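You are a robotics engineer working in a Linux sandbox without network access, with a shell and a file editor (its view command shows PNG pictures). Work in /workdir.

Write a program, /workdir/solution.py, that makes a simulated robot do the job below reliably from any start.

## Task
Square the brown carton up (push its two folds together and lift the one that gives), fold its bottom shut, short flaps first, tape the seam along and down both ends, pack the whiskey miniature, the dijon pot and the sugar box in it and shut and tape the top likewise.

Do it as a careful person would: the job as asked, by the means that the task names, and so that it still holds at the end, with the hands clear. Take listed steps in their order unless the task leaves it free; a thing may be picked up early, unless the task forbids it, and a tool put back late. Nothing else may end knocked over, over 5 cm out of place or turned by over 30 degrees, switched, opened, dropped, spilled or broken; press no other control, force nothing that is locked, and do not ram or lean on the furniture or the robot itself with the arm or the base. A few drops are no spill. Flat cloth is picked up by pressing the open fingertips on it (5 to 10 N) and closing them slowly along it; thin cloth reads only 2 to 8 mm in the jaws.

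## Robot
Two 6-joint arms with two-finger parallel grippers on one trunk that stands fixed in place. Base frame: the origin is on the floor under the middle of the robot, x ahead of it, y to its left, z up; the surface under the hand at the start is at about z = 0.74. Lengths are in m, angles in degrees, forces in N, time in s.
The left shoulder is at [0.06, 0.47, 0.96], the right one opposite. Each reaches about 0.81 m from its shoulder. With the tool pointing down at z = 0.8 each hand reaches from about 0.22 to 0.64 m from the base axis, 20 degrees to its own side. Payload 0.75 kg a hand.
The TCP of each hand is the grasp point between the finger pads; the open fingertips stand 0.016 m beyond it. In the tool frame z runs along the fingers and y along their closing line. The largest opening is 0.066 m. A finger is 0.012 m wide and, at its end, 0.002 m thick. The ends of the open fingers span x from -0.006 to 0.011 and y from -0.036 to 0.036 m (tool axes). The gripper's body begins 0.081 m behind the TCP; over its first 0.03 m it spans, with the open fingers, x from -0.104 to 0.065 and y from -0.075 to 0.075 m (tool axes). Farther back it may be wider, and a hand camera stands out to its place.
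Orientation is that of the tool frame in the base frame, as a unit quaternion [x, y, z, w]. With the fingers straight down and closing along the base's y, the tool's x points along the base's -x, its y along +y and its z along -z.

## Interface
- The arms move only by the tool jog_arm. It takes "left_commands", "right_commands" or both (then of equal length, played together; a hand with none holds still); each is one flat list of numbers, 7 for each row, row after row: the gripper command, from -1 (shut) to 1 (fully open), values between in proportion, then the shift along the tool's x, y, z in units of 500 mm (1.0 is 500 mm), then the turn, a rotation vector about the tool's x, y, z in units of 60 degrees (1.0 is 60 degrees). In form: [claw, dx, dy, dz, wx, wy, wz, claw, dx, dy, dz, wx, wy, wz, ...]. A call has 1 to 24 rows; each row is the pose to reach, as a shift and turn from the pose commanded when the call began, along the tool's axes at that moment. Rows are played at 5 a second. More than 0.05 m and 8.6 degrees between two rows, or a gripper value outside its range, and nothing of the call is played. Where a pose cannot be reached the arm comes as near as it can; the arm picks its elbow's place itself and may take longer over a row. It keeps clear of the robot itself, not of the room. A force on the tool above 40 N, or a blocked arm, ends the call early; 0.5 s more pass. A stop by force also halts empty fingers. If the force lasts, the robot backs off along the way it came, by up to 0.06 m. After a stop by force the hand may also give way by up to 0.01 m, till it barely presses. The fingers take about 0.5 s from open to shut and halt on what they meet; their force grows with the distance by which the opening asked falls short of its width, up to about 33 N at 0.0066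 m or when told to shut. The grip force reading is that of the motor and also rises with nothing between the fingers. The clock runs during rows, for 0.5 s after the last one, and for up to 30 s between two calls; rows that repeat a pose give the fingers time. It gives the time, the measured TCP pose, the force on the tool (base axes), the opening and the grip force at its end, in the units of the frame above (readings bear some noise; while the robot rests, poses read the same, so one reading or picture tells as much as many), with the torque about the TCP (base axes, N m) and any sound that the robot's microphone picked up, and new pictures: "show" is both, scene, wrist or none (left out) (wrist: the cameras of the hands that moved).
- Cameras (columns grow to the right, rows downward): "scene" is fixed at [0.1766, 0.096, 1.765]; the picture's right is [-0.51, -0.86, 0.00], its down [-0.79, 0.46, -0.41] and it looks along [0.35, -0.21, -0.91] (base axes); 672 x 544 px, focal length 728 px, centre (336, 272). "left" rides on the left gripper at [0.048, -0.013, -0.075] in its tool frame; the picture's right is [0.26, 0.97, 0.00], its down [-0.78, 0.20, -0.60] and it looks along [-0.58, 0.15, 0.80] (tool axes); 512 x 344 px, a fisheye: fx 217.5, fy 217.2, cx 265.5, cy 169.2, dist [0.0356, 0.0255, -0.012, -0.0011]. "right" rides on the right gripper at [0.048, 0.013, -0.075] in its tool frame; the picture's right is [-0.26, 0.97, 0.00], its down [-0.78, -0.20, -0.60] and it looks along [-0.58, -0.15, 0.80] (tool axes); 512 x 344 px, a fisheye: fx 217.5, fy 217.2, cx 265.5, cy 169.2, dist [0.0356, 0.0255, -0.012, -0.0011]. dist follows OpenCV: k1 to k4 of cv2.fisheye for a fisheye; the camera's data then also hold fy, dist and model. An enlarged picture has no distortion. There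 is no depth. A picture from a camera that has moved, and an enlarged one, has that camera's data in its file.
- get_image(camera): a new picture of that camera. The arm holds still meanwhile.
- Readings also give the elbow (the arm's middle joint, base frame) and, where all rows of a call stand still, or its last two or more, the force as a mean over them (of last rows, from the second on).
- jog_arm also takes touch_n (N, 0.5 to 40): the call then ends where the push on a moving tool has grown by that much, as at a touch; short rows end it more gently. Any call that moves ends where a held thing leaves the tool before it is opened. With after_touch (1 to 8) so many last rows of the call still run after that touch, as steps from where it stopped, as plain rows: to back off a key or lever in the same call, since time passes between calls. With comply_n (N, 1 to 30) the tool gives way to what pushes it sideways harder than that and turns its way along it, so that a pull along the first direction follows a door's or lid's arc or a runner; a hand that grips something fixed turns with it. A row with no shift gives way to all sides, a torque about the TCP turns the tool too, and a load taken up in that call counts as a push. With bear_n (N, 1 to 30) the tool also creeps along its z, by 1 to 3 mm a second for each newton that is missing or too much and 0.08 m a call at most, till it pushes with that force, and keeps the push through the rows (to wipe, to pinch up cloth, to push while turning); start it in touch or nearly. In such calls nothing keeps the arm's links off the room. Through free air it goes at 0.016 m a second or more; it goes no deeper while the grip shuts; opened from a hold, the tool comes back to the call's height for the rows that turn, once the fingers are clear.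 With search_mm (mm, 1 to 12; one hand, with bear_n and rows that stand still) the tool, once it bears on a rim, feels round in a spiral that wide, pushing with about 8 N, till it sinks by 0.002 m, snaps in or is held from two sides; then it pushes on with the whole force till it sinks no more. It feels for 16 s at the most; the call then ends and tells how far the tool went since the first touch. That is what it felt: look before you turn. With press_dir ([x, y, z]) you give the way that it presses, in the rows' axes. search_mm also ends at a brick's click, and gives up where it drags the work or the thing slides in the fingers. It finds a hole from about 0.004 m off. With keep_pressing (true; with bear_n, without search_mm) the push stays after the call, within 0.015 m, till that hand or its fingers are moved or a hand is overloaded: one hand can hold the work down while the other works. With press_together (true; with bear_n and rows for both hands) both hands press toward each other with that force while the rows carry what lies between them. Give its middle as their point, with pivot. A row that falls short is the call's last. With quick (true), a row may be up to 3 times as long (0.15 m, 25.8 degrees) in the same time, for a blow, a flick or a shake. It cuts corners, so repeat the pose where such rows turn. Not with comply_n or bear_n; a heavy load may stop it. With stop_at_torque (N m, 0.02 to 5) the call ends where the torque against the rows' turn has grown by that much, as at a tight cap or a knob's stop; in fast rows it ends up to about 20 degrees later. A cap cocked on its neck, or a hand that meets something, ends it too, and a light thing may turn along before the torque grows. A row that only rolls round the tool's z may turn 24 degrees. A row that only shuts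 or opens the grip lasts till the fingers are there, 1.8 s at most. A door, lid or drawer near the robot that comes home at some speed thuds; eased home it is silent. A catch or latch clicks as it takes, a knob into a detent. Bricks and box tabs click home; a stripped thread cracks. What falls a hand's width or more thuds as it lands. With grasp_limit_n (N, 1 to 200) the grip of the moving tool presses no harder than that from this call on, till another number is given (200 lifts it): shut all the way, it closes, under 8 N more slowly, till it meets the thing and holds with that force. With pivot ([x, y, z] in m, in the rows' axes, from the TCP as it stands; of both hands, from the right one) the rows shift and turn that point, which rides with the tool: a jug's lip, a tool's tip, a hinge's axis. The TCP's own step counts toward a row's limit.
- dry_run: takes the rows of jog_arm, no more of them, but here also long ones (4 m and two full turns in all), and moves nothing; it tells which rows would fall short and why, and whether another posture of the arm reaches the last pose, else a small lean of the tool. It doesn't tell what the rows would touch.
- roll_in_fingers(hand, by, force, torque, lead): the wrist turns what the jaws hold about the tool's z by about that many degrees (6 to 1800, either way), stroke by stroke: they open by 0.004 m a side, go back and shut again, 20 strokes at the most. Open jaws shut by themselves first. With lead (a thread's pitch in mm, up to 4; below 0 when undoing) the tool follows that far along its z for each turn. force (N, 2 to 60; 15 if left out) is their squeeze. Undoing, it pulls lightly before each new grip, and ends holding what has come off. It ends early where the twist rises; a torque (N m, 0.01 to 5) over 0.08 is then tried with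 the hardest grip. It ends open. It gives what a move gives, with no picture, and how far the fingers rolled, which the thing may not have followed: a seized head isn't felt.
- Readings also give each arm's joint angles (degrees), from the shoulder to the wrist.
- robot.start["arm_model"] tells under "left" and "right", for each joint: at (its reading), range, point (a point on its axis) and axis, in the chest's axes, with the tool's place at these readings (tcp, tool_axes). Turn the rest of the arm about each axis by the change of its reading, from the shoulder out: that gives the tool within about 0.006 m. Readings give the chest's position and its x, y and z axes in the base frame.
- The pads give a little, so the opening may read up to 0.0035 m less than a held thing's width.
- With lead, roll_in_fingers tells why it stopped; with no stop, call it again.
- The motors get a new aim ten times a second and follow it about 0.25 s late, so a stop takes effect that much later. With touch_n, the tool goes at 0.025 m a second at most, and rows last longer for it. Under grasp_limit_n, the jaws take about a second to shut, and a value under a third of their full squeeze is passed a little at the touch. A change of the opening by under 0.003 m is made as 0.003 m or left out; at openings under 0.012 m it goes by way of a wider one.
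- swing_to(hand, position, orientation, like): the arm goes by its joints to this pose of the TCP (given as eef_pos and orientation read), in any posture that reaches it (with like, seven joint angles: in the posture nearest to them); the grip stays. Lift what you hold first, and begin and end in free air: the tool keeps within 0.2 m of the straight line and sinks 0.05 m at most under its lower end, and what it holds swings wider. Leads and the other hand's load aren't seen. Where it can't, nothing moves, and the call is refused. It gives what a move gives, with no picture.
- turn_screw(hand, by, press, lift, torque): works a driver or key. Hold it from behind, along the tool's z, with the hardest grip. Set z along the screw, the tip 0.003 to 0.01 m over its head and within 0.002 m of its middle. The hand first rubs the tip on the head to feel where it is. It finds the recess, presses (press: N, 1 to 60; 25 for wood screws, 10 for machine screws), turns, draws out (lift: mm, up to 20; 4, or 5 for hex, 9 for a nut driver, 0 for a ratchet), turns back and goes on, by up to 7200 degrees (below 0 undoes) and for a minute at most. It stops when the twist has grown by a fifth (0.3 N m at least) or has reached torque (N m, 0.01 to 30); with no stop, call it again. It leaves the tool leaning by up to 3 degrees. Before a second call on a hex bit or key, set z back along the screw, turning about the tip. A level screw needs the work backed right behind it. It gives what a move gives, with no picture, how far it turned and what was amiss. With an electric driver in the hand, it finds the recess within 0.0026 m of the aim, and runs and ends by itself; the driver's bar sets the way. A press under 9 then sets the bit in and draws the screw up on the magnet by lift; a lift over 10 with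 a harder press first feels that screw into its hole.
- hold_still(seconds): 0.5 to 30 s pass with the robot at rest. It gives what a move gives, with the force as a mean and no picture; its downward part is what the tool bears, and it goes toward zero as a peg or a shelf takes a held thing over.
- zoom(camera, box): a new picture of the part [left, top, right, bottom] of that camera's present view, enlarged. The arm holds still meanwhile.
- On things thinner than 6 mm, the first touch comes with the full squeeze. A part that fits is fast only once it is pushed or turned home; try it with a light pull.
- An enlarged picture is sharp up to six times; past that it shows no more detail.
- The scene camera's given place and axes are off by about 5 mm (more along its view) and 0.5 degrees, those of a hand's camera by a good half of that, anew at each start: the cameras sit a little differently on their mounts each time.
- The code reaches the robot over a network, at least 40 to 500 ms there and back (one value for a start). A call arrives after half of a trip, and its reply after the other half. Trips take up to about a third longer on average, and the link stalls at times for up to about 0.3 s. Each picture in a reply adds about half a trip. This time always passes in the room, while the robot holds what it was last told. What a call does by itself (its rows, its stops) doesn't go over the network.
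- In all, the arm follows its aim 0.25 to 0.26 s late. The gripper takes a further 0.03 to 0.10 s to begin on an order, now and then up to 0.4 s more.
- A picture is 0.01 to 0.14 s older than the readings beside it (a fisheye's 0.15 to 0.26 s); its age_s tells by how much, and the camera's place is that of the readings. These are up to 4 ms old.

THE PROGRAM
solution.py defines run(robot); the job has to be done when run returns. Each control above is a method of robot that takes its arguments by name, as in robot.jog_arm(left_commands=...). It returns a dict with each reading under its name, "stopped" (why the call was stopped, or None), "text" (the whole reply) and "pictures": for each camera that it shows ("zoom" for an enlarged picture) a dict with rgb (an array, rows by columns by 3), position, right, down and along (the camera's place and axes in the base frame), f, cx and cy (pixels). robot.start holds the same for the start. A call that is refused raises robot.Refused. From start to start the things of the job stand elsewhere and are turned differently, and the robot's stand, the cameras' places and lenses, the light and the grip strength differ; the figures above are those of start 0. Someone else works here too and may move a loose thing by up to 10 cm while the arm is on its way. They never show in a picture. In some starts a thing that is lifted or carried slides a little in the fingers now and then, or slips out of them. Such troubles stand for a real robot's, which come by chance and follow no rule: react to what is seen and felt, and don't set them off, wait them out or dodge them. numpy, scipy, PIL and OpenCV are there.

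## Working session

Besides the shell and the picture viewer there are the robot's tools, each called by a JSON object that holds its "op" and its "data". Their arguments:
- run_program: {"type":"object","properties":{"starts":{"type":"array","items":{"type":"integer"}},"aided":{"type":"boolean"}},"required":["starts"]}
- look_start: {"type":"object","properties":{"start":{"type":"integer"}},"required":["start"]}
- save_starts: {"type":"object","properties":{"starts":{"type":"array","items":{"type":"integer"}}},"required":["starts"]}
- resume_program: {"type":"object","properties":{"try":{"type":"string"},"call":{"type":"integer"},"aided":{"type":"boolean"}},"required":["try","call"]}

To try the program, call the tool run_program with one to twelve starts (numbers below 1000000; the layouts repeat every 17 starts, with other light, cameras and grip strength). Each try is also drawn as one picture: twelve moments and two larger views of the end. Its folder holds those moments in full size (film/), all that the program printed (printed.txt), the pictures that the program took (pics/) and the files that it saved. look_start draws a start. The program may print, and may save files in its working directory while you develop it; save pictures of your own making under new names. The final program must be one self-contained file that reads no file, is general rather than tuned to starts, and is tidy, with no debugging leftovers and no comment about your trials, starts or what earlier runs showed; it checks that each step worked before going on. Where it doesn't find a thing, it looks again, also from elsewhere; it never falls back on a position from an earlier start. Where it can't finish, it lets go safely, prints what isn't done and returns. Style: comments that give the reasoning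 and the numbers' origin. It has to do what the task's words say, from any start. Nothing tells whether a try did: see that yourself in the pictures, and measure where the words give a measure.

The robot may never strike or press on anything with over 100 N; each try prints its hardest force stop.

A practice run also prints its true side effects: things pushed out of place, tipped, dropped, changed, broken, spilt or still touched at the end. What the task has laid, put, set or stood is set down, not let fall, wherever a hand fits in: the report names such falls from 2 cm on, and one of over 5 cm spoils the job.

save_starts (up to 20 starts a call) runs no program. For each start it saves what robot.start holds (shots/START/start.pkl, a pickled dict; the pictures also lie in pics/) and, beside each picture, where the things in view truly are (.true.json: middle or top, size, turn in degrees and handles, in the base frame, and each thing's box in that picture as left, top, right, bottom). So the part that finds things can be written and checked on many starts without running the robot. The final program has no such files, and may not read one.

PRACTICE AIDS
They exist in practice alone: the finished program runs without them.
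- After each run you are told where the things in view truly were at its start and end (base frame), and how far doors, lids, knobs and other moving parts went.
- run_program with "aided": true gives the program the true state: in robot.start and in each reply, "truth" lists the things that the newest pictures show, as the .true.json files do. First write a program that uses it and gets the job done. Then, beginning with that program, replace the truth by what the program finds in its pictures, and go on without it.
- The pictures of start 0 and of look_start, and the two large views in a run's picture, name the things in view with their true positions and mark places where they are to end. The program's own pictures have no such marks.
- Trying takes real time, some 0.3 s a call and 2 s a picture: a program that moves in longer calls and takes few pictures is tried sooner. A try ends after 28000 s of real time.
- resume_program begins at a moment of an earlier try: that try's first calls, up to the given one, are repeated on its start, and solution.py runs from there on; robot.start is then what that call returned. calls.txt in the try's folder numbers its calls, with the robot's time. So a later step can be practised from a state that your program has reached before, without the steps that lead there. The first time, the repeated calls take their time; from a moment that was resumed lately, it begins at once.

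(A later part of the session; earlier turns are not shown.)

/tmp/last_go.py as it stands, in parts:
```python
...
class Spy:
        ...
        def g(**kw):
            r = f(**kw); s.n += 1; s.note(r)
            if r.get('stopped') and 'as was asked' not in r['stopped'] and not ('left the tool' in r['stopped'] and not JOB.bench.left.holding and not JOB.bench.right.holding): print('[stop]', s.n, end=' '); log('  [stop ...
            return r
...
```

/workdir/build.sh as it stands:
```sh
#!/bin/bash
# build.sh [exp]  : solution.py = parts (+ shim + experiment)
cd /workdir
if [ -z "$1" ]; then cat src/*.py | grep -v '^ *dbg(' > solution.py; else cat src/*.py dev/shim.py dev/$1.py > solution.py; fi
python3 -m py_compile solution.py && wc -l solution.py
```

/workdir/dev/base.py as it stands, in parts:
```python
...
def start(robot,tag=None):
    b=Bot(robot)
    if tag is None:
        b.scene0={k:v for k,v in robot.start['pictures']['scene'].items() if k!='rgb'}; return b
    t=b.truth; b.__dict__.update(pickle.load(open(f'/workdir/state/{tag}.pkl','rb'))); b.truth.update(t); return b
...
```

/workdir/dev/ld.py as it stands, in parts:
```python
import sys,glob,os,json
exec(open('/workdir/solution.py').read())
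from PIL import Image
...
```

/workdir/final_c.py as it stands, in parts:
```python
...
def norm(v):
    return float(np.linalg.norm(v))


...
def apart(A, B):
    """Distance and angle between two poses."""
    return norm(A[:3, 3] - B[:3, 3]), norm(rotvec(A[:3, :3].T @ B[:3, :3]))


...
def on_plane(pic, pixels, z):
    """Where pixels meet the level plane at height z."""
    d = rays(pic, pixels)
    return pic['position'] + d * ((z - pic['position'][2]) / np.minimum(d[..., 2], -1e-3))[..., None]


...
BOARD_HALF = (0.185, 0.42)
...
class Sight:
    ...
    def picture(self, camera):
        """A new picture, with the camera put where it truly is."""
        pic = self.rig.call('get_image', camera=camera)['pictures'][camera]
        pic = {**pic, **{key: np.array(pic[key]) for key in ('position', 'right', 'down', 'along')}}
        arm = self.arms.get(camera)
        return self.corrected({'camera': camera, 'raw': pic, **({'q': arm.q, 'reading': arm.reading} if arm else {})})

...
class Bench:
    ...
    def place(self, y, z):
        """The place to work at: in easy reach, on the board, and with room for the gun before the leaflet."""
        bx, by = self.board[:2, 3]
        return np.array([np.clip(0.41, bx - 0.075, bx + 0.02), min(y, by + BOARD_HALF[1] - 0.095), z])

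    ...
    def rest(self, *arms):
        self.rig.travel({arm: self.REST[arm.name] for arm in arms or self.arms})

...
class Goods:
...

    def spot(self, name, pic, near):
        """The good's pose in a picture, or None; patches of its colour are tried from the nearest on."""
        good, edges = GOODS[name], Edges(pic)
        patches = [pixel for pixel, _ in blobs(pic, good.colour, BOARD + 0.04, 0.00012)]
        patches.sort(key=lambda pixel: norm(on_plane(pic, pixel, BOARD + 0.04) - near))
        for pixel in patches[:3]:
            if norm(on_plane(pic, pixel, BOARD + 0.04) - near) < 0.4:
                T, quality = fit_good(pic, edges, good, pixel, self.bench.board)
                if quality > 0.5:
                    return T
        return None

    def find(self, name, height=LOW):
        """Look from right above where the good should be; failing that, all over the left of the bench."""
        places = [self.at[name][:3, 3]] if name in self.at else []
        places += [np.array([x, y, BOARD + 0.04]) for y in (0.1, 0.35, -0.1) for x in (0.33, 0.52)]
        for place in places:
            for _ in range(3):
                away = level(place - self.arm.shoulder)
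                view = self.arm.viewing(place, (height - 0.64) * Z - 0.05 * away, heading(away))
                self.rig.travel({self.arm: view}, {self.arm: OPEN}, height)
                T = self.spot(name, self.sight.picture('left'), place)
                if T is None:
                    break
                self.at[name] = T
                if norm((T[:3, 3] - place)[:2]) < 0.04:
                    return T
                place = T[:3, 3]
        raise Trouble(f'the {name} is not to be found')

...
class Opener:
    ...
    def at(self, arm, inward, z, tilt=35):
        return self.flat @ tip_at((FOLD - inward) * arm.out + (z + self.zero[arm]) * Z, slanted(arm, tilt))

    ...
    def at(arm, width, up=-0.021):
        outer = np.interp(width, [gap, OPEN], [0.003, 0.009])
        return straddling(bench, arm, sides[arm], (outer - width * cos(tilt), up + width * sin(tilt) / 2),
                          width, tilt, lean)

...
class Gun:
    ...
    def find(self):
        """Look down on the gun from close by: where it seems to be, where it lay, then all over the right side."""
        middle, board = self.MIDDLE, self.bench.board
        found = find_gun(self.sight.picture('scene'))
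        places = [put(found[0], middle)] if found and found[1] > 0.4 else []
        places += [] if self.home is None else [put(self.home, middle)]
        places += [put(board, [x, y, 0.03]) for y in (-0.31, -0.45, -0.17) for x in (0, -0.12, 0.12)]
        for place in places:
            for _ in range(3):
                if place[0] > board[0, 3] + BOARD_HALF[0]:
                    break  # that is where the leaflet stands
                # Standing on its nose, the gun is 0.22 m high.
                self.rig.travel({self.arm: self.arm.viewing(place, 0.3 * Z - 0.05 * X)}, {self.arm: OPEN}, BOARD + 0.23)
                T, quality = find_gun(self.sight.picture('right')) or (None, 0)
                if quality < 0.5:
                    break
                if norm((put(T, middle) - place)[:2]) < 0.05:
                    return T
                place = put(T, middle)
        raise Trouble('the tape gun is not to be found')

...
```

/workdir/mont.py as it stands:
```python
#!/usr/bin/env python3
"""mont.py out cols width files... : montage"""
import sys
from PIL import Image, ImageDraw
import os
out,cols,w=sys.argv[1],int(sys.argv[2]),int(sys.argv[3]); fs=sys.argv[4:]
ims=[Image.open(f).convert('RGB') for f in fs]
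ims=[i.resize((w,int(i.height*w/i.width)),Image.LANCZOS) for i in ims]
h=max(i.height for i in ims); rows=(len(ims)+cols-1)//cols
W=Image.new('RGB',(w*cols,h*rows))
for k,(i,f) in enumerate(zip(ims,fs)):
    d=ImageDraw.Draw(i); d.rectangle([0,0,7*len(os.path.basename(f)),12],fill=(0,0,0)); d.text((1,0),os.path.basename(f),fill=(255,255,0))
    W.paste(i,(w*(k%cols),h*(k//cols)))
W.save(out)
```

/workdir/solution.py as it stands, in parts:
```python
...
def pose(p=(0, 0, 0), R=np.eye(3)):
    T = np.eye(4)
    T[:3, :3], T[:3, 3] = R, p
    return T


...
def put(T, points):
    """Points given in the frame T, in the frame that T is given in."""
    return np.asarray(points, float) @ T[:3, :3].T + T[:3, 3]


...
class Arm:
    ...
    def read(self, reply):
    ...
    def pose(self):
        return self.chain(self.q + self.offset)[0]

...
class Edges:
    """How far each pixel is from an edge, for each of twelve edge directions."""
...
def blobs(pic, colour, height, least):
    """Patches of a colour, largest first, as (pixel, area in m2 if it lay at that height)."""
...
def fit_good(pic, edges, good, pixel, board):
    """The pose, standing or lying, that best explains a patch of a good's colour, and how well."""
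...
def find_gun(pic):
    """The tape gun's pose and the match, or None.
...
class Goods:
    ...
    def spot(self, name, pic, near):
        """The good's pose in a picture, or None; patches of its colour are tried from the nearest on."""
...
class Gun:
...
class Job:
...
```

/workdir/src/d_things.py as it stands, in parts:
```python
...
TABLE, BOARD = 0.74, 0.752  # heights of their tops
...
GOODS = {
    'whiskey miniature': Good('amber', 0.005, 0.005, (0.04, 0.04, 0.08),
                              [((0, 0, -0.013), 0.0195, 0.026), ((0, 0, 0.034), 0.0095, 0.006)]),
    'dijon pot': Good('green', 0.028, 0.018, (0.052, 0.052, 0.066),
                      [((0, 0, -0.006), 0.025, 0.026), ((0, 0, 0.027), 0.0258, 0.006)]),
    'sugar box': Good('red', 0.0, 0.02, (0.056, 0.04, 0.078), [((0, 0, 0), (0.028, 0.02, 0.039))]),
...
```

```bash
cd /workdir; cat src/b_rig.py; cat src/e_find.py; cat runs/158_start234/calls.txt | cut -c1-160 | tail -30; ls runs/158_start234/pics | tail -20
```

```text
# ---------------------------------------------------------------------------
# The arms
# ---------------------------------------------------------------------------

OPEN = 0.066   # widest opening of the jaws
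SHUT = 0.0
CAMERA = np.array([0.048, 0, -0.075])  # in the tool frame
CLEAR = 0.95   # a hand that stays above this height passes over the carton's flaps
DECK = (0.175, 0.833)  # x and z of the front edge of the deck that the arms stand on
# Corners of the hand in the tool frame: fingertips, rail, camera and the bracket opposite it.
HULL = np.array([[0, 0.036, 0.016], [0, -0.036, 0.016], [0, 0.075, -0.081], [0, -0.075, -0.081],
                 [0.065, 0, -0.07], [-0.104, 0.02, -0.081], [-0.104, -0.02, -0.081]])


class Arm:
    """One arm: its kinematics, how it trails its command, and what is known of its errors.

    All poses that go in and out are true ones: the offsets of the joints'
    readings, which Sight estimates, are taken care of here.
    """

    JOINTS = [0, 1, 3, 4, 5, 6]  # the third of the seven readings is a dummy
    UPPER, FORE, HAND, KINK = 0.3058, 0.300, 0.200, 11.23  # links and the upper arm's bend, from arm_model
    EASY_REACH = 0.58  # shoulder to wrist; farther out the elbow is nearly straight and hard to steer

    def __init__(self, name, start):
        self.name = name
        self.out = Y if name == 'left' else -Y  # toward its own side
        model = start['arm_model'][name]
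        self.shoulder = np.add(start['chest position'], model['point'][1])
        self.low, self.high = np.array(model['range'])[self.JOINTS].T
        self.offset = np.zeros(6)      # true joint angles minus their readings
        self.drag = np.zeros(6)        # -1 to 1: the way each joint last moved against its friction
        self.holding = None
        self.read(start)
        self.jaws = min(self.opening, OPEN)
        self.sync()

    def read(self, reply):
        position, orientation, angles, self.force, self.torque = (
            np.array(reply[f'{self.name}_{key}'])
            for key in ('eef_pos', 'orientation', 'joint angles', 'force', 'torque'))
        self.opening = reply[f'{self.name}_opening']
        self.reading = pose(position, Rotation.from_quat(orientation).as_matrix())
        # The pose is read more finely than the angles, so take them from it where they agree.
        coarse, fine = angles[self.JOINTS], self.solve(self.reading)
        self.q = fine if fine is not None and np.abs(fine - coarse).max() < 3 else coarse

    @property
    def pose(self):
        return self.chain(self.q + self.offset)[0]

    def sync(self):
        """Take the present place as the goal, and infer the command that holds the arm there."""
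        self.goal_q = self.q + self.offset
        self.goal = self.pose
        self.command = self.command_for(self.goal_q, self.drag)

    def chain(self, q):
        """The tool's pose, the joints' axes and a point on each axis."""
        s = -self.out[1]
        base = rot(Z, s * q[0])
        elbow = self.shoulder + self.UPPER * (base @ rot(Y, q[1] + self.KINK))[:, 2]
        fore = base @ rot(Y, q[1] + q[2])
        wrist = elbow + self.FORE * fore[:, 2]
        rolled = fore @ rot(Z, s * q[3])
        R = rolled @ rot(Y, q[4]) @ rot(Z, s * q[5])
        axes = np.array([s * Z, base[:, 1], base[:, 1], s * fore[:, 2], rolled[:, 1], s * R[:, 2]])
        points = np.array([self.shoulder, self.shoulder, elbow, wrist, wrist, wrist])
        return pose(wrist + self.HAND * R[:, 2], R), axes, points

    def wrist(self, T):
        return T[:3, 3] - self.HAND * T[:3, 2] - self.shoulder

    def solve(self, T):
        """Joint angles for a pose, elbow up and wrist unflipped as at the start; None if there are none."""
        w = self.wrist(T)
        d, s = norm(w), -self.out[1]
        if not 0.1 < d < self.UPPER + self.FORE - 0.001:
            return None
        slope = np.degrees(np.arctan2(np.hypot(w[0], w[1]), w[2]))
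        a, b = (np.degrees(np.arccos((one**2 + d * d - other**2) / (2 * one * d)))
                for one, other in ((self.UPPER, self.FORE), (self.FORE, self.UPPER)))
        M = (rot(Z, heading(w)) @ rot(Y, slope + b)).T @ T[:3, :3]
        q = np.array([s * heading(w), slope - a - self.KINK, a + b + self.KINK, s * heading(M[:, 2]),
                      np.degrees(np.arccos(np.clip(M[2, 2], -1, 1))), s * heading([-M[2, 0], M[2, 1]])])
        return q if (q > self.low).all() and (q < self.high).all() else None

    def easy(self, T, reach=EASY_REACH, bend=14, margin=6):
        """Is the pose well within reach, off the joints' ends, the straight wrist and the robot's deck?"""
        q, hull = self.solve(T), put(T, HULL)
        return (q is not None and norm(self.wrist(T)) <= reach and q[4] > bend
                and (q > self.low + margin).all() and (q < self.high - margin).all()
                and not ((hull[:, 0] < DECK[0] + 0.02) & (hull[:, 2] < DECK[1] + 0.05)).any())

    def lean(self, T, axis, least=0):
        """The pose tilted about its fingertips, wrist toward the shoulder, as far as the reach needs."""
        tip = put(T, [0, 0, FINGERTIP])
        sign = -np.sign(np.cross(axis, -T[:3, 2]) @ self.wrist(T))
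        for angle in range(least, 50):
            leaning = about(T, tip, axis, sign * angle)
            if norm(self.wrist(leaning)) <= self.EASY_REACH:
                break
        return leaning

    def above(self, T, height):
        """The pose raised till the whole hand clears a height, and drawn in if that is out of reach."""
        T = shift(T, Z * max(0.0, height - put(T, HULL)[:, 2].min()))
        w = self.wrist(T)
        room = np.sqrt(max((self.EASY_REACH + 0.01)**2 - w[2]**2, 0.01))
        return shift(T, -level(w) * max(0.0, np.hypot(w[0], w[1]) - room))

    def viewing(self, target, offset, spin=0, aside=15):
        """A pose to look at a target from that far off it, or from nearer the shoulder if need be.

        The camera looks 36 degrees inward, at the fingertips; the free half of
        its picture is centred 15 degrees off the fingers' direction.
        """
        eye = np.add(target, offset)
        for _ in range(40):
            R = aim(target - eye, rot(Z, spin) @ Y) @ rot(Y, aside)
            T = pose(eye - R @ CAMERA, R)
            if self.easy(T):
                return T
            eye = eye + 0.01 * level(self.shoulder - eye) * np.sign(norm(self.wrist(T)) - 0.4)
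        raise Trouble(f'the {self.name} hand cannot look at {np.round(target, 2)}')

    def command_for(self, q, drag):
        """The pose to command so that the arm comes to rest at the true angles q.

        Each joint stops short by its friction and sags under the links' weight;
        the figures are fitted to readings against commands over the workspace.
        """
        T, axes, points = self.chain(q)

        def torque(weight, point, carried_by):
            return (axes * np.cross(point - points, -weight * Z)).sum(1) * (np.arange(6) < carried_by)

        own = torque(8.8, points[2], 2) + torque(6.9, points[3], 3) + torque(7.8, points[3] + 0.09 * T[:3, 2], 5)
        sag = np.array([0, 0.18, -0.12, 0.03, 0, 0]) + np.array([0, 0.142, 0.125, 0.45, 0.45, 0]) * own
        friction = np.array([0.19, 0.58, 0.3, 0.24, 0.24, 0.18]) + np.array([0, 0.068, 0.035, 0, 0, 0]) * np.abs(own)
        return self.chain(np.clip(q - self.offset - sag + friction * drag, self.low + 1, self.high - 1))[0]

    def row(self, goal, jaws, before):
        """One row of a move, after the row before."""
        q = self.solve(goal)
        if q is None or np.abs(q - before.goal_q).max() > 90:
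            raise Trouble(f'the {self.name} hand cannot reach {goal[:3, 3].round(2)}')
        drag = np.clip(before.drag + (q - before.goal_q) / 0.12, -1, 1)
        return Row(goal, q, drag, self.command_for(q, drag), jaws)


Row = namedtuple('Row', 'goal goal_q drag command jaws')


class Rig:
    """Both arms, moved along paths of true poses."""

    def __init__(self, robot):
        self.robot = robot
        self.left, self.right = self.arms = Arm('left', robot.start), Arm('right', robot.start)

    def call(self, control, **arguments):
        reply = getattr(self.robot, control)(**arguments)
        if 'left_eef_pos' in reply:
            for arm in self.arms:
                arm.read(reply)
        return reply

    def rows(self, paths, jaws, step, turn, rest):
        """The paths cut into rows that jog_arm takes; the hands pass their waypoints together."""
        paths = {arm: list(np.reshape(path, (-1, 4, 4))) for arm, path in paths.items()}
        for arm in jaws:
            paths.setdefault(arm, [arm.goal])
        count = max(map(len, paths.values()))
        widths, rows = {}, {}
        for arm, path in paths.items():
            paths[arm] = [arm.goal] + path + path[-1:] * (count - len(path))
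            width = np.broadcast_to(jaws.get(arm, arm.jaws), count)
            widths[arm] = [arm.jaws if np.ndim(jaws.get(arm)) else width[0], *width]
            rows[arm] = [Row(arm.goal, arm.goal_q, arm.drag, arm.command, widths[arm][0])]
        for i in range(count):
            gaps = np.array([apart(path[i], path[i + 1]) for path in paths.values()])
            parts = max(1, int(np.ceil((gaps / [step, turn]).max())))
            for t in np.arange(1, parts + 1) / parts:
                new = {arm: arm.row(blend(path[i], path[i + 1], t), np.interp(t, [0, 1], widths[arm][i:i + 2]),
                                    rows[arm][-1]) for arm, path in paths.items()}
                # Reversing a joint's friction can make the command jump past a row's limit.
                jumps = np.array([apart(rows[arm][-1].command, new[arm].command) for arm in new])
                pieces = max(1, int(np.ceil((jumps / [0.048, 8.3]).max())))
                for arm, row in new.items():
                    last = rows[arm][-1].command
                    rows[arm] += [row._replace(command=blend(last, row.command, (k + 1) / pieces))
                                  for k in range(pieces)]
        return {arm: made[1:] + made[-1:] * rest for arm, made in rows.items()}

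    def go(self, paths, jaws=None, step=0.028, turn=5.5, rest=0, touch=None):
        """Move each arm through its poses; jaws gives an opening, or one for each pose.

        With touch (N) the move ends where the hand meets something, and True is
        returned. Any other stop raises Trouble.
        """
        rows = self.rows(paths, jaws or {}, step, turn, rest)
        total, done = len(next(iter(rows.values()))), 0
        size = int(np.ceil(total / np.ceil(total / 24)))
        while done < total:
            arguments = {'touch_n': touch} if touch else {}
            for arm in rows:
                moves = [(row.jaws, inv(arm.command) @ row.command) for row in rows[arm][done:done + size]]
                arguments[arm.name + '_commands'] = [
                    float(v) for width, D in moves
                    for v in (np.clip(2 * width / OPEN - 1, -1, 1), *D[:3, 3] / 0.5, *rotvec(D[:3, :3]) / 60)]
            reply = self.call('jog_arm', **arguments)
            why = reply['stopped'] or ''
            at = re.search(r'row (\d+)', why)
            done = min(total, done + (int(at.group(1)) if at else size))
            for arm in rows:
                arm.goal, arm.goal_q, arm.drag, arm.command, arm.jaws = rows[arm][done - 1]
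            short = re.search(r'\w+ hand out of reach.*', reply['text'])
            # A small shortfall is worked off by the next moves.
            lacks = np.array(re.findall(r'short by ([\d.]+) m and ([\d.]+) deg', reply['text']), float)
            if len(lacks) and (lacks < [0.008, 7]).all():
                short = None
            if why or short:
                touched = 'as was asked' in why
                for arm in rows:
                    # After a touch the command keeps its lead on the arm; after other stops it has none.
                    arm.drag = arm.drag * touched
                    arm.sync()
                if touched:
                    return True
                if short or 'left the tool' not in why:
                    raise Trouble(why or short.group(0))
                # A flap that springs off a finger is reported like a lost hold.
                for arm in rows:
                    if arm.holding and arm.opening < 0.012:
                        raise Slipped(f'the {arm.holding} slipped out of the fingers')
                ahead = {arm: made[min(done, total - 1):] for arm, made in rows.items()}
                return self.go({arm: [row.goal for row in made] for arm, made in ahead.items()},
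                               {arm: [row.jaws for row in made] for arm, made in ahead.items()},
                               step, turn, 0, touch)
        return False

    def by(self, shifts, **options):
        return self.go({arm: shift(arm.goal, d) for arm, d in shifts.items()}, **options)

    def grip(self, jaws):
        """Set the openings and give the fingers time."""
        self.go({}, jaws, rest=3)

    def reach(self, paths, **options):
        """Move through free air and work off what the arms still lack at the end."""
        self.go(paths, **options)
        goals = {arm: arm.goal for arm in paths}
        for _ in range(3):
            off = {arm: T for arm, T in goals.items() if apart(arm.pose, T)[0] > 0.0015}
            if not off:
                return
            for arm in off:
                arm.sync()
            self.go(off)

    def travel(self, targets, jaws=None, height=CLEAR):
        """Up, across by the joints at a safe height, and down to the targets."""
        paths = {}
        for arm, T in targets.items():
            if arm.solve(arm.above(arm.goal, height)) is None:
                # A joint near its end leaves no way up, so it is eased off first.
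                self.go({arm: arm.chain(np.clip(arm.goal_q, arm.low + 15, arm.high - 15))[0]})
            ends = [arm.solve(arm.above(P, height)) for P in (arm.goal, T)]
            if ends[0] is None or ends[1] is None:
                raise Trouble(f'the {arm.name} hand has no way to {T[:3, 3].round(2)}')
            paths[arm] = ends
        count = 1 + int(max(np.abs(b - a).max() for a, b in paths.values()) / 5)
        self.go({arm: arm.above(arm.goal, height) for arm in targets})
        self.go({arm: [arm.above(arm.chain(a + (b - a) * (k + 1) / count)[0], height) for k in range(count)]
                 for arm, (a, b) in paths.items()}, jaws, step=0.04, turn=7.5)
        self.reach(targets)

    def feel(self, arm, T, force, near):
        """Move toward T till the hand meets something; returns how far short of T it is then.

        The joints' friction reads as a force, most of all when a move begins. So the first 4 mm go
        unwatched, and a touch that is not near T counts only if a firmer try gets no farther.
        """
        self.go({arm: blend(arm.goal, T, 0.004 / max(apart(arm.goal, T)[0], 0.004))})
        short = np.inf
        for firmer in (0, 8, 8, 8, 8, 8):
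            if not self.go({arm: T}, step=0.004, touch=force + firmer):
                return 0.0
            before, short = short, apart(arm.pose, T)[0]
            if short < near or before - short < 0.003:
                break
        return short

    def bear(self, goals, most, jaws=None):
        """Push on toward the goals against what resists, aiming at most that far beyond them."""
        extra = {arm: np.zeros(3) for arm in goals}
        for _ in range(4):
            self.go({arm: shift(T, extra[arm]) for arm, T in goals.items()}, jaws, step=0.006, rest=1)
            lacking = {arm: T[:3, 3] - arm.pose[:3, 3] for arm, T in goals.items()}
            if max(map(norm, lacking.values())) < 0.003:
                return
            for arm, d in lacking.items():
                extra[arm] = (extra[arm] + d) * min(1.0, most / max(norm(extra[arm] + d), 1e-6))


# ---------------------------------------------------------------------------
# Finding things in a picture
# ---------------------------------------------------------------------------

def colours(pic):
    """Masks by colour. The measures are log(red/green) and log(green/blue), which shade leaves alone."""
    log = np.log(cv2.blur(pic['rgb'], (3, 3)).astype(np.float32) + 8)
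    u, v, bright = log[..., 0] - log[..., 1], log[..., 1] - log[..., 2], log[..., 1]
    grey = (np.abs(u) < 0.22) & (np.abs(v) < 0.22) & (bright > 4.3)
    # Each camera has its own cast; what is nearly grey shows it.
    if grey.mean() > 0.02:
        u, v = u - np.median(u[grey]), v - np.median(v[grey])
    lit = log.max(2) > 3.7
    return {'grey': (np.abs(u) < 0.09) & (np.abs(v) < 0.12) & (bright > 4.3),
            'brown': (u > 0.03) & (u < 0.6) & (v > 0.12) & lit,  # card, tape and, alas, wood
            'red': (u > 0.5) & (u - v > 0.25) & lit,
            'green': (u < -0.04) & (v > 0.17) & lit,
            'amber': (v > 0.85) & (u > 0.25) & lit}


def find_rectangle(pic, height, half, inside, outside, turns, cover=None):
    """The level rectangle whose rim best parts two colours, and the share of the rim that does.

    cover gives the corners of a thing that lies on the rectangle, and so counts as its inside.
    """
    cell, band = 0.005, 0.025
    x, y = np.mgrid[0:1:cell, -1:0.8:cell]
    pixels = project(pic, np.dstack([x, y, np.full_like(x, height)])).astype(np.float32)
    masks = colours(pic)
    top_view = cv2.remap(masks[inside].astype(np.float32) - masks[outside], pixels, None, cv2.INTER_LINEAR)
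    if cover is not None:
        cv2.fillConvexPoly(top_view, np.round((cover[:, 1::-1] - [y[0, 0], x[0, 0]]) / cell).astype(np.int32), 1)
    n = int((np.hypot(*half) + band) / cell) + 1
    dx, dy = np.mgrid[-n:n + 1, -n:n + 1] * cell
    best = (-1.0, None)
    for turn in turns:
        beyond = np.maximum(np.abs(dx * cos(turn) + dy * sin(turn)) - half[0],
                            np.abs(dy * cos(turn) - dx * sin(turn)) - half[1])
        rim = (-np.sign(beyond) * (np.abs(beyond) < band)).astype(np.float32)
        score = cv2.filter2D(top_view, -1, rim / np.abs(rim).sum(), borderType=cv2.BORDER_CONSTANT)
        k = score.argmax()
        best = max(best, (score.flat[k], pose([x.flat[k], y.flat[k], height], rot(Z, turn))), key=lambda b: b[0])
    return best[1], best[0]


def blobs(pic, colour, height, least):
    """Patches of a colour, largest first, as (pixel, area in m2 if it lay at that height)."""
    mask = cv2.morphologyEx(colours(pic)[colour].astype(np.uint8), cv2.MORPH_CLOSE, np.ones((5, 5), np.uint8))
    _, _, stats, middles = cv2.connectedComponentsWithStats(mask)
    found = []
    for pixel, count in zip(middles[1:], stats[1:, cv2.CC_STAT_AREA]):
        area = count * (norm(on_plane(pic, pixel, height) - pic['position']) / pic['f'])**2
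        if count > 12 and area > least:
            found.append((pixel, area))
    return sorted(found, key=lambda f: -f[1])


def fit_solid(pic, edges, parts, T, spread, tries=1):
    """Refine a thing's pose; spread is for shifts along and turns about the base's axes."""
    def placed(x):
        return twist(x, T[:3, 3]) @ T

    def model(x, hide):
        return (pic, *solid_wire(placed(x), parts, pic['position'], hide))

    blur = max(3.0, 0.7 * spread[0] * pic['f'] / norm(T[:3, 3] - pic['position']))
    x, quality = fit(edges, model, np.zeros(6), spread, blur, tries)
    return placed(x), quality


def past_rim(board, p):
    """How far a place lies outside the board; below zero on it."""
    return (np.abs(put(inv(board), p))[:2] - BOARD_HALF).max()


def fit_good(pic, edges, good, pixel, board):
    """The pose, standing or lying, that best explains a patch of a good's colour, and how well."""
    sizes = np.array(good.size)
    square = sizes[0] != sizes[1]
    rests = [rot(Z, a) for a in (range(0, 180, 30) if square else [0])]
    rests += [rot(Z, a) @ rot(X, 90) for a in range(0, 180 if square else 360, 30)]
    rests += [rot(Z, a) @ rot(Y, 90) for a in (range(0, 180, 30) if square else [])]
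    mask = colours(pic)[good.colour]
    best = (-1.0, None, 0.0)
    for R in rests:
        standing, half = R[2, 2] > 0.9, np.abs(R[2]) @ sizes / 2
        mark = good.mark * R[:, 2] + (0.6 * half * Z if square else 0)
        past = past_rim(board, on_plane(pic, pixel, BOARD + half + mark[2]) - mark)
        floor = np.interp(past, [-0.008, 0.012], [BOARD, TABLE])
        start = pose(on_plane(pic, pixel, floor + half + mark[2]) - mark, R)
        lean = 8 if -0.005 < past < 0.035 else 0.5  # it may lean on the board's rim
        T, quality = fit_solid(pic, edges, good.parts, start,
                               [0.009, 0.009, 0.003, lean, lean, 0 if standing and not square else 15])
        # The outline has to enclose the colour; and things mostly stand.
        outline = project(pic, solid_wire(T, good.parts, pic['position'], False)[0])
        inner = cv2.fillConvexPoly(np.zeros(mask.shape, np.uint8), cv2.convexHull(outline.astype(np.int32)), 1)
        around = cv2.dilate(inner, np.ones((21, 21), np.uint8))
        quality *= (mask & (inner > 0)).sum() / max(1, (mask & (around > 0)).sum())
        best = max(best, (quality + 0.05 * standing, T, quality), key=lambda b: b[0])
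    return best[1], best[2]


def find_gun(pic):
    """The tape gun's pose and the match, or None.

    As it usually lies, its red hub and red handle give it away. Else each red patch
    is tried as the handle, with the gun at every heading and resting in every way.
    """
    height = BOARD + GUN_HALF_WIDTH
    reds = blobs(pic, 'red', height + 0.02, 0.0008)[:4]
    edges, found = Edges(pic), []
    for hub, area in reds:
        for handle, _ in reds:
            a, b = on_plane(pic, hub, height + 0.025), on_plane(pic, handle, height + 0.008)
            if 0.003 < area < 0.007 and 0.08 < norm(a - b) < 0.16:
                R = rot(Z, heading(a - b) - heading(HUB - HANDLE))
                start = pose([*(a - R @ HUB)[:2], height], R)
                found.append(fit_solid(pic, edges, GUN, start, [0.007, 0.007, 0.002, 0.5, 0.5, 4], tries=2))
    if all(quality < 0.6 for _, quality in found):
        def model(T, hide):
            return (pic, *solid_wire(T, GUN, pic['position'], hide))

        for rest in (gun_on_board(pose(R=R)) for R in GUN_RESTS):
            handle = put(rest, HANDLE)
            places = [on_plane(pic, pixel, handle[2]) for pixel, _ in reds]
            starts = [about(shift(rest, p - handle), p, Z, turn) for p in places for turn in range(0, 360, 6)]
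            # The handle alone would fit any way round, so the roll has to be in the picture too.
            starts = [T for T in starts if in_view(pic, project(pic, put(T, HUB)), 15)]
            if starts:
                start = max(starts, key=lambda T: match(edges, model, T, 4))
                found.append(fit_solid(pic, edges, GUN, start, [0.012, 0.012, 0.002, 2, 2, 4], tries=2))
    return max(found, key=lambda f: f[1], default=None)
383 636.3 s get_image
384 639.9 s get_image
385 645.3 s jog_arm
386 647.8 s jog_arm
387 649.5 s jog_arm
388 651.5 s jog_arm
389 652.4 s jog_arm
390 656.3 s jog_arm
391 660.1 s jog_arm
392 661.0 s jog_arm
393 661.8 s jog_arm
394 662.7 s jog_arm
395 668.0 s jog_arm
396 668.8 s jog_arm
397 669.7 s jog_arm
398 670.6 s jog_arm
399 670.7 s get_image
400 670.9 s get_image
401 671.1 s get_image
402 675.2 s get_image
403 680.6 s jog_arm
404 683.2 s jog_arm
405 684.9 s jog_arm
406 687.1 s jog_arm
407 688.0 s jog_arm
408 691.9 s jog_arm
409 695.8 s jog_arm
410 696.6 s jog_arm
411 697.5 s jog_arm
412 698.4 s jog_arm
403_scene.json
403_scene.png
404_scene.json
404_scene.png
422_left.json
422_left.png
423_right.json
423_right.png
424_scene.json
424_scene.png
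425_scene.json
425_scene.png
440_left.json
440_left.png
441_right.json
441_right.png
442_scene.json
442_scene.png
443_scene.json
443_scene.png
```

{"op": "save_starts", "data": {"starts": [230,234]}}

```text
shots/230: start.pkl, pics/000_scene.true.json, pics/000_right.true.json, pics/000_left.true.json
shots/234: start.pkl, pics/000_scene.true.json, pics/000_right.true.json, pics/000_left.true.json
```

```bash
cd /workdir; cat runs/158_start230/pics/098_left.json; cat shots/230/pics/000_scene.true.json | head -c 2500; grep -n "def picture" -A25 src/f_sight.py; grep -n "def corrected" -A22 src/f_sight.py; python3 mont.py v/a.png 2 640 runs/158_start230/pics/092_scene.png runs/158_start230/pics/098_left.png runs/158_start230/pics/124_left.png runs/158_start234/pics/443_scene.png
```

```text
{"position": [0.4235, 0.2692, 0.9975], "right": [0.2453, 0.9685, 0.0429], "down": [0.7978, -0.2268, 0.5586], "along": [0.5507, -0.1028, -0.8284], "f": 217.5, "cx": 265.5, "cy": 169.2, "fy": 217.2, "dist": [0.0356, 0.0255, -0.012, -0.0011], "model": "fisheye", "age_s": 0.175}{"time_s": 0.0, "things": [{"name": "brown carton", "centre": [0.428, -0.157, 0.754], "size": [0.2, 0.101, 0.004], "yaw": -90.0, "tilt": 0, "foot_top_z": [0.752, 0.755], "box": [277, 306, 396, 364]}, {"name": "whiskey miniature", "centre": [0.345, 0.157, 0.792], "size": [0.04, 0.04, 0.08], "yaw": 141.0, "tilt": 0, "foot_top_z": [0.752, 0.832], "box": [183, 452, 219, 489]}, {"name": "brown carton inside", "top": [0.383, -0.157, 0.825], "size": [0.188, 0.128], "yaw": -90.0}, {"name": "dijon pot", "centre": [0.476, 0.256, 0.766], "size": [0.052, 0.052, 0.066], "yaw": -2.0, "tilt": 91, "foot_top_z": [0.729, 0.803]}, {"name": "sugar box", "centre": [0.598, 0.102, 0.791], "size": [0.056, 0.04, 0.078], "yaw": 97.0, "tilt":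 0, "foot_top_z": [0.752, 0.83], "box": [115, 270, 167, 325]}, {"name": "brown carton back wall", "centre": [0.428, -0.297, 0.763], "moves": "turns", "axis": [-1.0, 0.0, 0.0], "pivot": [0.428, -0.397, 0.761], "now": 178.0, "shut_open": [90.0, 0.0], "box": [351, 191, 494, 307]}, {"name": "brown carton back bottom flap", "centre": [0.342, -0.297, 0.763], "handles": [[0.314, -0.329, 0.763]], "moves": "turns", "axis": [0.0, -1.0, 0.0], "pivot": [0.377, -0.297, 0.763], "now": 0.0, "shut_open": [90.0, 0.0], "box": [395, 236, 524, 341]}, {"name": "brown carton front bottom flap", "centre": [0.342, -0.157, 0.754], "handles": [[0.315, -0.125, 0.754]], "moves": "turns", "axis": [0.0, 1.0, 0.0], "pivot": [0.377, -0.157, 0.754], "now": 0.0, "shut_open": [90.0, 0.0], "box": [321, 307, 453, 400]}, {"name": "brown carton left wall", "centre": [0.428, -0.127, 0.76], "moves": "turns", "axis": [-1.0, 0.0, 0.0], "pivot": [0.428, -0.197, 0.761], "now": 2.0, "shut_open": [90.0, 0.0], "box": [278, 260, 392, 361]}, {"name": "brown carton left bottom flap", "centre": [0.346, -0.127, 0.76], "handles": [[0.318, -0.149, 0.761]], "moves": "turns", "axis": [0.0, -1.0, 0.03], "pivot": [0.381, -0.127, 0.76], "now": 0.0, "shut_open": [90.0, 0.0], "box": [318, 306, 421, 397]}, {"name": "grey packing board", "centre": [0.453, -0.227, 0.746], "size": [0.84, 0.37, 0.012], "yaw": -90.0, "tilt": 0, "foot_top_z": [0.74, 0.752], "box": [125, 67, 648, 534]}, {"name": "brown carton back top flap", "centre": [0.514, -0.297, 0.763], "handles": [[0.541, -0.297, 0.763]], "moves": "turns", "axis": [0.0, 1.0, 0.0], "pivot": [0.479, -0.297, 0.763], "now": 0.0, "shut_open": [90.0, 0.0], "box": [326, 171, 437, 257]}, {"name": "brown carton front top flap", "centre": [0.514, -0.157, 0.754], "hand32:    def picture(self, camera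):
33-        """A new picture, with the camera put where it truly is."""
34-        pic = self.rig.call('get_image', camera=camera)['pictures'][camera]
35-        pic = {**pic, **{key: np.array(pic[key]) for key in ('position', 'right', 'down', 'along')}}
36-        arm = self.arms.get(camera)
37-        return self.corrected({'camera': camera, 'raw': pic, **({'q': arm.q, 'reading': arm.reading} if arm else {})})
38-
39-    def corrected(self, pic):
40-        T, arm = self.mount[pic['camera']], self.arms.get(pic['camera'])
41-        if arm:
42-            pic = {**pic, 'chain': arm.chain(pic['q'] + arm.offset)}
43-            T = pic['chain'][0] @ T @ inv(pic['reading'])
44-        return {**pic, **moved(pic['raw'], T)}
45-
46-    def effects(self, pic):
47-        """How each unknown shifts and turns the carton as this picture shows it."""
48-        tool, *joints = pic.get('chain', (np.eye(4), [], []))
49-        axes = tool[:3, :3].T
50-        hinges = [(axis, pic['position']) for axis in axes] + list(zip(*joints))
51-        columns = [[*axis, 0, 0, 0] for axis in axes]
52-        columns += [[*np.radians(np.cross(axis, self.carton[:3, 3] - point)), *axis] for axis, point in hinges]
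53-        H = np.eye(6, len(self.cov))
54-        first = self.SLOTS[pic['camera']]
55-        H[:, first:first + len(columns)] = -np.transpose(columns)
56-        return H
57-
39:    def corrected(self, pic):
40-        T, arm = self.mount[pic['camera']], self.arms.get(pic['camera'])
41-        if arm:
42-            pic = {**pic, 'chain': arm.chain(pic['q'] + arm.offset)}
43-            T = pic['chain'][0] @ T @ inv(pic['reading'])
44-        return {**pic, **moved(pic['raw'], T)}
45-
46-    def effects(self, pic):
47-        """How each unknown shifts and turns the carton as this picture shows it."""
48-        tool, *joints = pic.get('chain', (np.eye(4), [], []))
49-        axes = tool[:3, :3].T
50-        hinges = [(axis, pic['position']) for axis in axes] + list(zip(*joints))
51-        columns = [[*axis, 0, 0, 0] for axis in axes]
52-        columns += [[*np.radians(np.cross(axis, self.carton[:3, 3] - point)), *axis] for axis, point in hinges]
53-        H = np.eye(6, len(self.cov))
54-        first = self.SLOTS[pic['camera']]
55-        H[:, first:first + len(columns)] = -np.transpose(columns)
56-        return H
57-
58-    def learn_mount(self, pic):
59-        """The open fingertips are in every picture of a hand's camera and show how it sits."""
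60-        arm, first = self.arms[pic['camera']], self.SLOTS[pic['camera']]
61-        lines = [(np.array([*a, FINGERTIP]), np.array([*b, FINGERTIP]))
```

View /workdir/v/a.png

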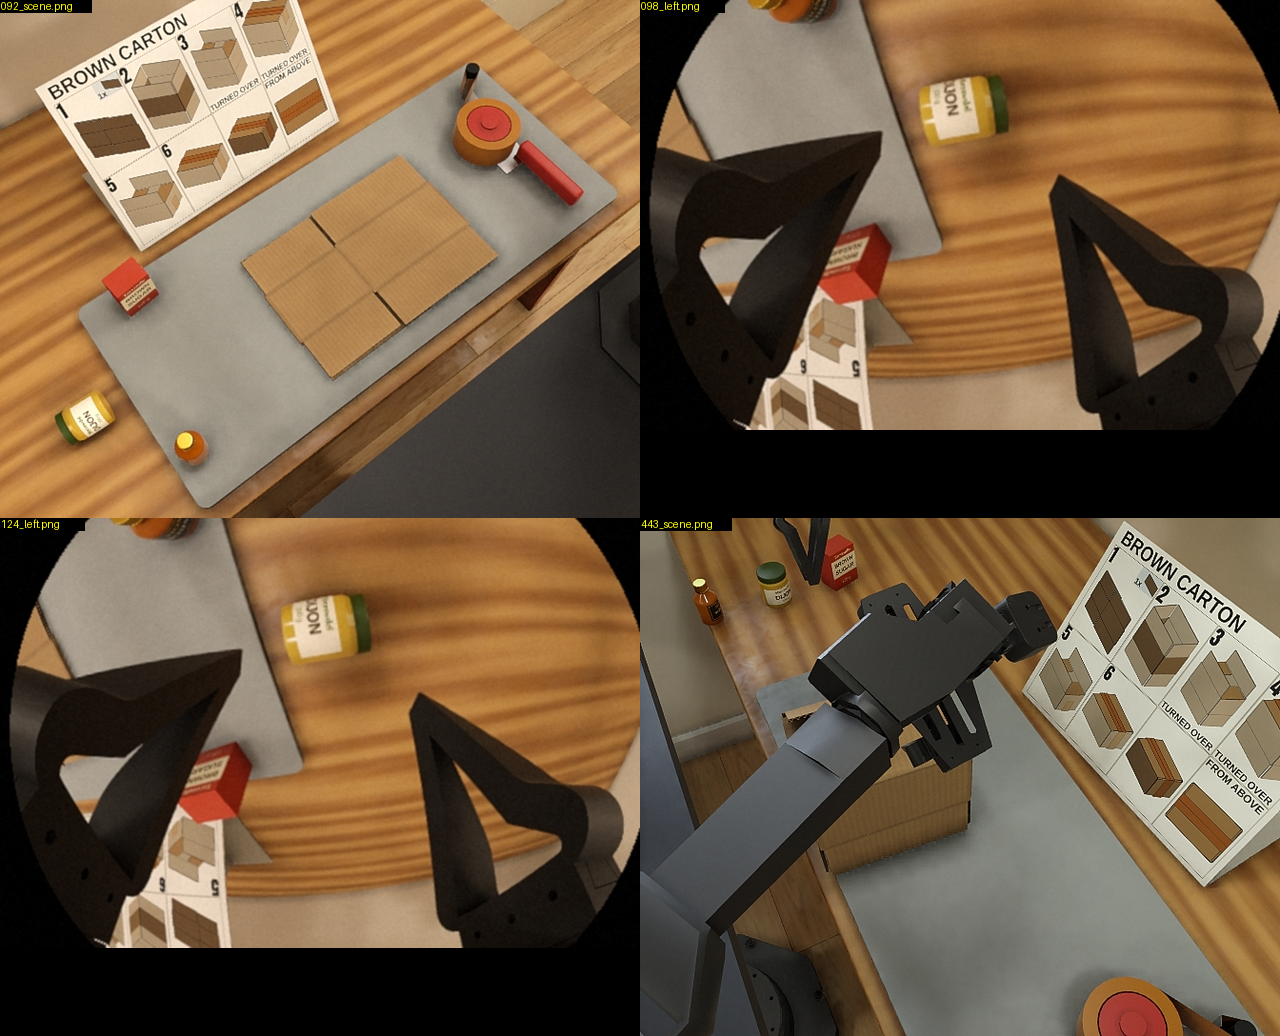

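```bash
cd /workdir; cat > /tmp/t2.py <<'E'
import pickle,sys,json
from PIL import Image
exec(open('/workdir/solution.py').read())
def load(p):
    d=json.load(open(p+'.json')); d['rgb']=np.array(Image.open(p+'.png').convert('RGB'))
    for k in ('position','right','down','along'): d[k]=np.array(d[k])
    d['camera']=p.split('_')[-1]
    return d
class R: start=pickle.load(open('/workdir/shots/230/start.pkl','rb'))
J=Job(R); g=J.goods; b=J.bench
b.board=pose([0.453,-0.227,BOARD])
pic=load('runs/158_start230/pics/092_scene')
for name in GOODS:
    T=g.spot(name,pic,put(b.board,[0,0.35,0.04]))
    print(name,None if T is None else (T[:3,3].round(3),T[:3,2].round(2)))
    good=GOODS[name]
    for pixel,area in blobs(pic, good.colour, BOARD + 0.04, 0.00012):
        T,q=fit_good(pic,Edges(pic),good,pixel,b.board); print('   ',pixel.round(),round(area,5),T[:3,3].round(3),T[:3,2].round(2),round(q,2))
for n in ('404','425','443'):
    pic=load(f'runs/158_start234/pics/{n}_scene')
    f=find_gun(pic); print(n, f and (put(f[0],Gun.MIDDLE).round(3), round(f[1],2)))
E
python3 /tmp/t2.py; grep -n "GOODS = " -B12 -A14 src/d_things.py
```

```text
whiskey miniature (array([0.456, 0.242, 0.762]), array([-0.09,  0.99,  0.14]))
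    [503. 159.] 0.00089 [ 0.443 -0.515  0.772] [-0.87 -0.49 -0.  ] 0.31
    [201. 471.] 0.00082 [0.336 0.156 0.792] [-0.  0.  1.] 0.82
    [115. 435.] 0.00014 [0.456 0.242 0.762] [-0.09  0.99  0.14] 0.55
dijon pot (array([0.467, 0.256, 0.767]), array([ 0.07,  1.  , -0.  ]))
    [ 68. 451.] 0.00037 [0.467 0.256 0.767] [ 0.07  1.   -0.  ] 0.85
sugar box (array([0.592, 0.102, 0.792]), array([ 0., -0.,  1.]))
    [576. 181.] 0.005 [ 0.329 -0.55   0.779] [-0.99 -0.11 -0.01] 0.38
    [513. 129.] 0.00388 [ 0.501 -0.553  0.77 ] [-0.31 -0.95 -0.  ] 0.51
    [131. 293.] 0.00269 [0.594 0.101 0.79 ] [-0.  0.  1.] 0.9
    [564. 306.] 0.00058 [ 0.203 -0.401  0.76 ] [-0. -1. -0.] 0.58
    [150. 318.] 0.00054 [0.592 0.102 0.792] [ 0. -0.  1.] 0.9
404 (array([0.52 , 0.363, 0.851]), 0.48)
425 (array([0.526, 0.377, 0.854]), 0.5)
443 (array([0.517, 0.366, 0.852]), 0.49)
88-
89-
90-# ---------------------------------------------------------------------------
91-# The other things, as upright cylinders (middle, radius, half height) and
92-# blocks (middle, half sizes), with sizes taken from their pictures
93-# ---------------------------------------------------------------------------
94-
95-TABLE, BOARD = 0.74, 0.752  # heights of their tops
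96-BOARD_HALF = (0.185, 0.42)
97-
98-# mark and grip: how far over its middle the coloured part is, and where the fingers take it
99-Good = namedtuple('Good', 'colour mark grip size parts')
100:GOODS = {
101-    'whiskey miniature': Good('amber', 0.005, 0.005, (0.04, 0.04, 0.08),
102-                              [((0, 0, -0.013), 0.0195, 0.026), ((0, 0, 0.034), 0.0095, 0.006)]),
103-    'dijon pot': Good('green', 0.028, 0.018, (0.052, 0.052, 0.066),
104-                      [((0, 0, -0.006), 0.025, 0.026), ((0, 0, 0.027), 0.0258, 0.006)]),
105-    'sugar box': Good('red', 0.0, 0.02, (0.056, 0.04, 0.078), [((0, 0, 0), (0.028, 0.02, 0.039))]),
106-}
107-
108-# The tape gun as it lies: origin in the roller's middle, x from the handle toward it, z up.
109-HUB = np.array([-0.1045, 0.06, 0.0])
110-HANDLE = np.array([-0.23, 0.033, 0.0])
111-GUN = [(HUB, 0.054, 0.024), (HUB, 0.0375, 0.025), ((0, 0, 0), 0.011, 0.026), (HANDLE, (0.061, 0.0105, 0.015)),
112-       ((-0.13, 0.044, -0.0275), (0.05, 0.031, 0.0015))]  # roll, hub, roller, handle and the side plate's rear
113-GUN_HALF_WIDTH = 0.029
114-# How it can come to rest after a fall: on its side plate as at first, on the hub, or on edge in three ways.
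```

```bash
cd /workdir; python3 - <<'E'
p='src/h_goods.py'; s=open(p).read()
old=s[s.index('    def spot(self'):s.index('    def find(self, name')]
new='''    def spot(self, name, pic, near):
        """The good's pose in a picture, or None; patches of its colour are tried from the nearest on."""
        def distance(pixel):
            return norm(on_plane(pic, pixel, BOARD + 0.04) - near)

        good, edges, best = GOODS[name], Edges(pic), (0.0, None)
        patches = sorted((pixel for pixel, _ in blobs(pic, good.colour, BOARD + 0.04, 0.00012)), key=distance)
        for pixel in (pixel for pixel in patches[:3] if distance(pixel) < 0.4):
            T, quality = fit_good(pic, edges, good, pixel, self.bench.board)
            # Mustard in the shade can pass for whiskey, so a fit in another good's place counts for less.
            quality -= 0.2 * any(apart(T, P)[0] < 0.035 for other, P in self.at.items() if other != name)
            if quality > 0.5:
                best = max(best, (quality - distance(pixel) / 2, T), key=lambda b: b[0])
            if quality > 0.7:
                break
        return best[1]

'''
s=s.replace(old,new)
s=s.replace('''            for name in GOODS:
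                T = self.spot(''','''            for name in reversed(GOODS):  # the pot before the whiskey that it could be taken for
                T = self.spot(''')
open(p,'w').write(s)
p='src/k_tape.py'; s=open(p).read()
s=s.replace('''        middle, board = self.MIDDLE, self.bench.board
        found = find_gun(self.sight.picture('scene'))
''','''        middle, board = self.MIDDLE, self.bench.board
        self.bench.rest(self.bench.left)  # the right hand may have to look over the carton
        found = find_gun(self.sight.picture('scene'))
''')
s=s.replace('''                if place[0] > board[0, 3] + BOARD_HALF[0]:
                    break  # that is where the leaflet stands
''','''                if place[0] > board[0, 3] + BOARD_HALF[0] or place[1] > 0.1:
                    break  # what is red there is the leaflet or the sugar box
''')
open(p,'w').write(s)
E
./build.sh; sed -n 260,340p src/k_tape.py; python3 /tmp/t2.py | grep -v "^  "; diff solution.py final_c.py | wc -l
cat > /tmp/t3.py <<'E'
import pickle,sys,json,glob,re
from PIL import Image
from multiprocessing import Pool
def mod(p):
    d={}; exec(open(p).read(),d); return d
N,O=mod('/workdir/solution.py'),mod('/workdir/final_c.py')
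import numpy as np
def load(p):
    d=json.load(open(p+'.json')); d['rgb']=np.array(Image.open(p+'.png').convert('RGB'))
    for k in ('position','right','down','along'): d[k]=np.array(d[k])
    d['camera']='scene'
    return d
def one(r):
    class R: start=pickle.load(open('/workdir/shots/230/start.pkl','rb'))
    pics=sorted(glob.glob(r+'/pics/*_scene.png'))
    pic=load(pics[5][:-4]); out=[]
    board=N['find_rectangle'](pic,0.752,N['BOARD_HALF'],'grey','brown',range(-6,7,2))[0]
    for M in (O,N):
        J=M['Job'](R); g=J.goods; J.bench.board=board; res={}
        for name in reversed(M['GOODS']):
            T=g.spot(name,pic,M['put'](board,[0,0.35,0.04]))
            if T is not None: g.at[name]=T
            res[name[:3]]=None if T is None else T[:2,3].round(2).tolist()
        out.append(res)
    return r[-3:],pics[5][-13:],out[0]==out[1],out[1]
for x in Pool(8).map(one,sorted(glob.glob('runs/158_*'))): print(x)
E
timeout 100 python3 /tmp/t3.py
```

```text
2395 solution.py
    gun.roll(top, (0.07, 0.03, 3), (0.07, 0.0, 3))
    if gun.settle(top) > -0.006:
        # Aiming 20 mm too low presses with about 10 N.
        gun.roll(top, (0.07, -0.008, 3), (0.088, -0.008, 3), (0.025, -0.008, 3))
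        hold_aside(bench, top)
        gun.roll(top, (-0.085, -0.008, 3), (-0.1, -0.004, 3), (-end, 0.004, 3), (-end - 0.022, 0.008, 5))
        # Close to the robot the forearm runs out of roll, unless the gun is turned a little about the edge.
        askew = (about(top, put(top, -end * X), Z, turn) for turn in range(0, 9, 2))
        top = next((T for T in askew if gun.arm.easy(gun.at(T, -end - 0.015, -0.021, 50), margin=3)), top)
        dbg('askew', round(heading(top[:3, 0]) - heading(bench.top[:3, 0])))
        # The blade is 22 mm behind the roller; it clears the edge only from a slant of 38 degrees on.
        gun.move(top, (-end - 0.022, 0.008, 40), (-end - 0.015, -0.021, 50))
        wall = -end + 0.006 + gun.deeper
        pry, met = gun.press(top, wall, -0.021, 50, torque - 0.2)
        if not met:
            # At this slant the roller rises as it swings in; from too far off it goes over the edge.
            gun.deeper = min(gun.deeper + 0.007, 0.021)
        gun.roll(top, (wall, -0.05, 50, pry))
        # Righting the gun brings the blade against the tape.
        gun.roll(top, (wall, -0.04, 20, pry))
        gun.roll(top, (-end - 0.04, -0.02, 20), (-end - 0.04, 0.02, 15))
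        gun.roll(top, (-end - 0.02, 0.06, 10))
    rig.go({gun.arm: shift(gun.at(top, -0.05, 0.06, 5), -0.2 * Y)})
    rig.by({bench.left: 0.05 * Z + 0.02 * Y})


def cross_section(pic, point, along, across):
    """The logarithms of the colours on a line across a band, every 2 mm up to 80 mm from the point."""
    grid = np.linspace(-0.008, 0.008, 9)[:, None, None] * along + np.linspace(-0.08, 0.08, 81)[:, None] * across
    patch = cv2.remap(pic['rgb'], project(pic, point + grid).astype(np.float32), None, cv2.INTER_LINEAR)
    return np.median(np.log(patch + 8.0), 0)


def tape_shows(pic, point, along, across):
    """Does a band as wide as the tape (48 mm) stand out in colour from the card on both its sides?"""
    profile, contrast = cross_section(pic, point, along, across), 0.0
    for k in range(34, 47):
        band, one, other = (np.median(profile[k + a:k + b], 0) for a, b in ((-10, 11), (-20, -13), (14, 21)))
        way = unit(2 * band - one - other + 1e-9)
        contrast = max(contrast, min((band - one) @ way, (band - other) @ way))
    dbg('t',round(contrast,2))
    # Tape gives 0.18 or more even in the shade, bare card 0.06 at most.
    return contrast > 0.11


def is_taped(bench):
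    """Look at the seam and the near end from the robot's side, then back at the far end from beyond it."""
    arm, top = bench.right, bench.top
    along, across = top[:3, 0], top[:3, 1]
    seam = [(put(top, u * X), along) for u in np.linspace(-0.086, 0.086, 8)]
    near, far = ([(put(top, [s * (LONG + CARD / 2), 0, w]), Z) for w in (-0.016, -0.038)] for s in (-1, 1))
    for view, spots in ((arm.viewing(put(top, -0.04 * X), [-0.15, -0.06, 0.17], 20), seam + near),
                        (arm.viewing(put(top, [LONG, 0, -0.03]), [0.1, -0.12, 0.11], 222, 30), far)):
        bench.rig.travel({arm: view}, {arm: OPEN}, top[2, 3] + 0.07)
        pic = bench.sight.picture(arm.name)
        if not all([tape_shows(pic, point, way, across) for point, way in spots]):
            return False
    return True


def tape_seam(bench, gun):
    """Lay strips, each with a fresh grip and pressed a little harder, till the tape is seen all along."""
    for torque in (1.1, 1.25, 1.4, 1.4, 1.5):
        bring(bench)
        try:
            gun.take()
            lay_strip(bench, gun, torque)
            gun.put_back()
        except Slipped as why:
            print(f'Picking it up again: {why}.')
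            gun.recover()
        bench.upper.update(left=90.0, right=90.0)
        bench.inspect()
        # A flap that the tape does not hold stands at about 45 degrees.
        if min(bench.upper['left'], bench.upper['right']) > 60:
            bench.upper.update(dict.fromkeys(SIDE_OF, 90.0))
            if is_taped(bench):
                return
    raise Trouble('the tape does not stick all along')
whiskey miniature (array([0.336, 0.156, 0.792]), array([-0.,  0.,  1.]))
dijon pot (array([0.467, 0.256, 0.767]), array([ 0.07,  1.  , -0.  ]))
sugar box (array([0.592, 0.102, 0.792]), array([ 0., -0.,  1.]))
404 (array([0.52 , 0.363, 0.851]), 0.48)
425 (array([0.526, 0.377, 0.854]), 0.5)
443 (array([0.517, 0.366, 0.852]), 0.49)
37
```

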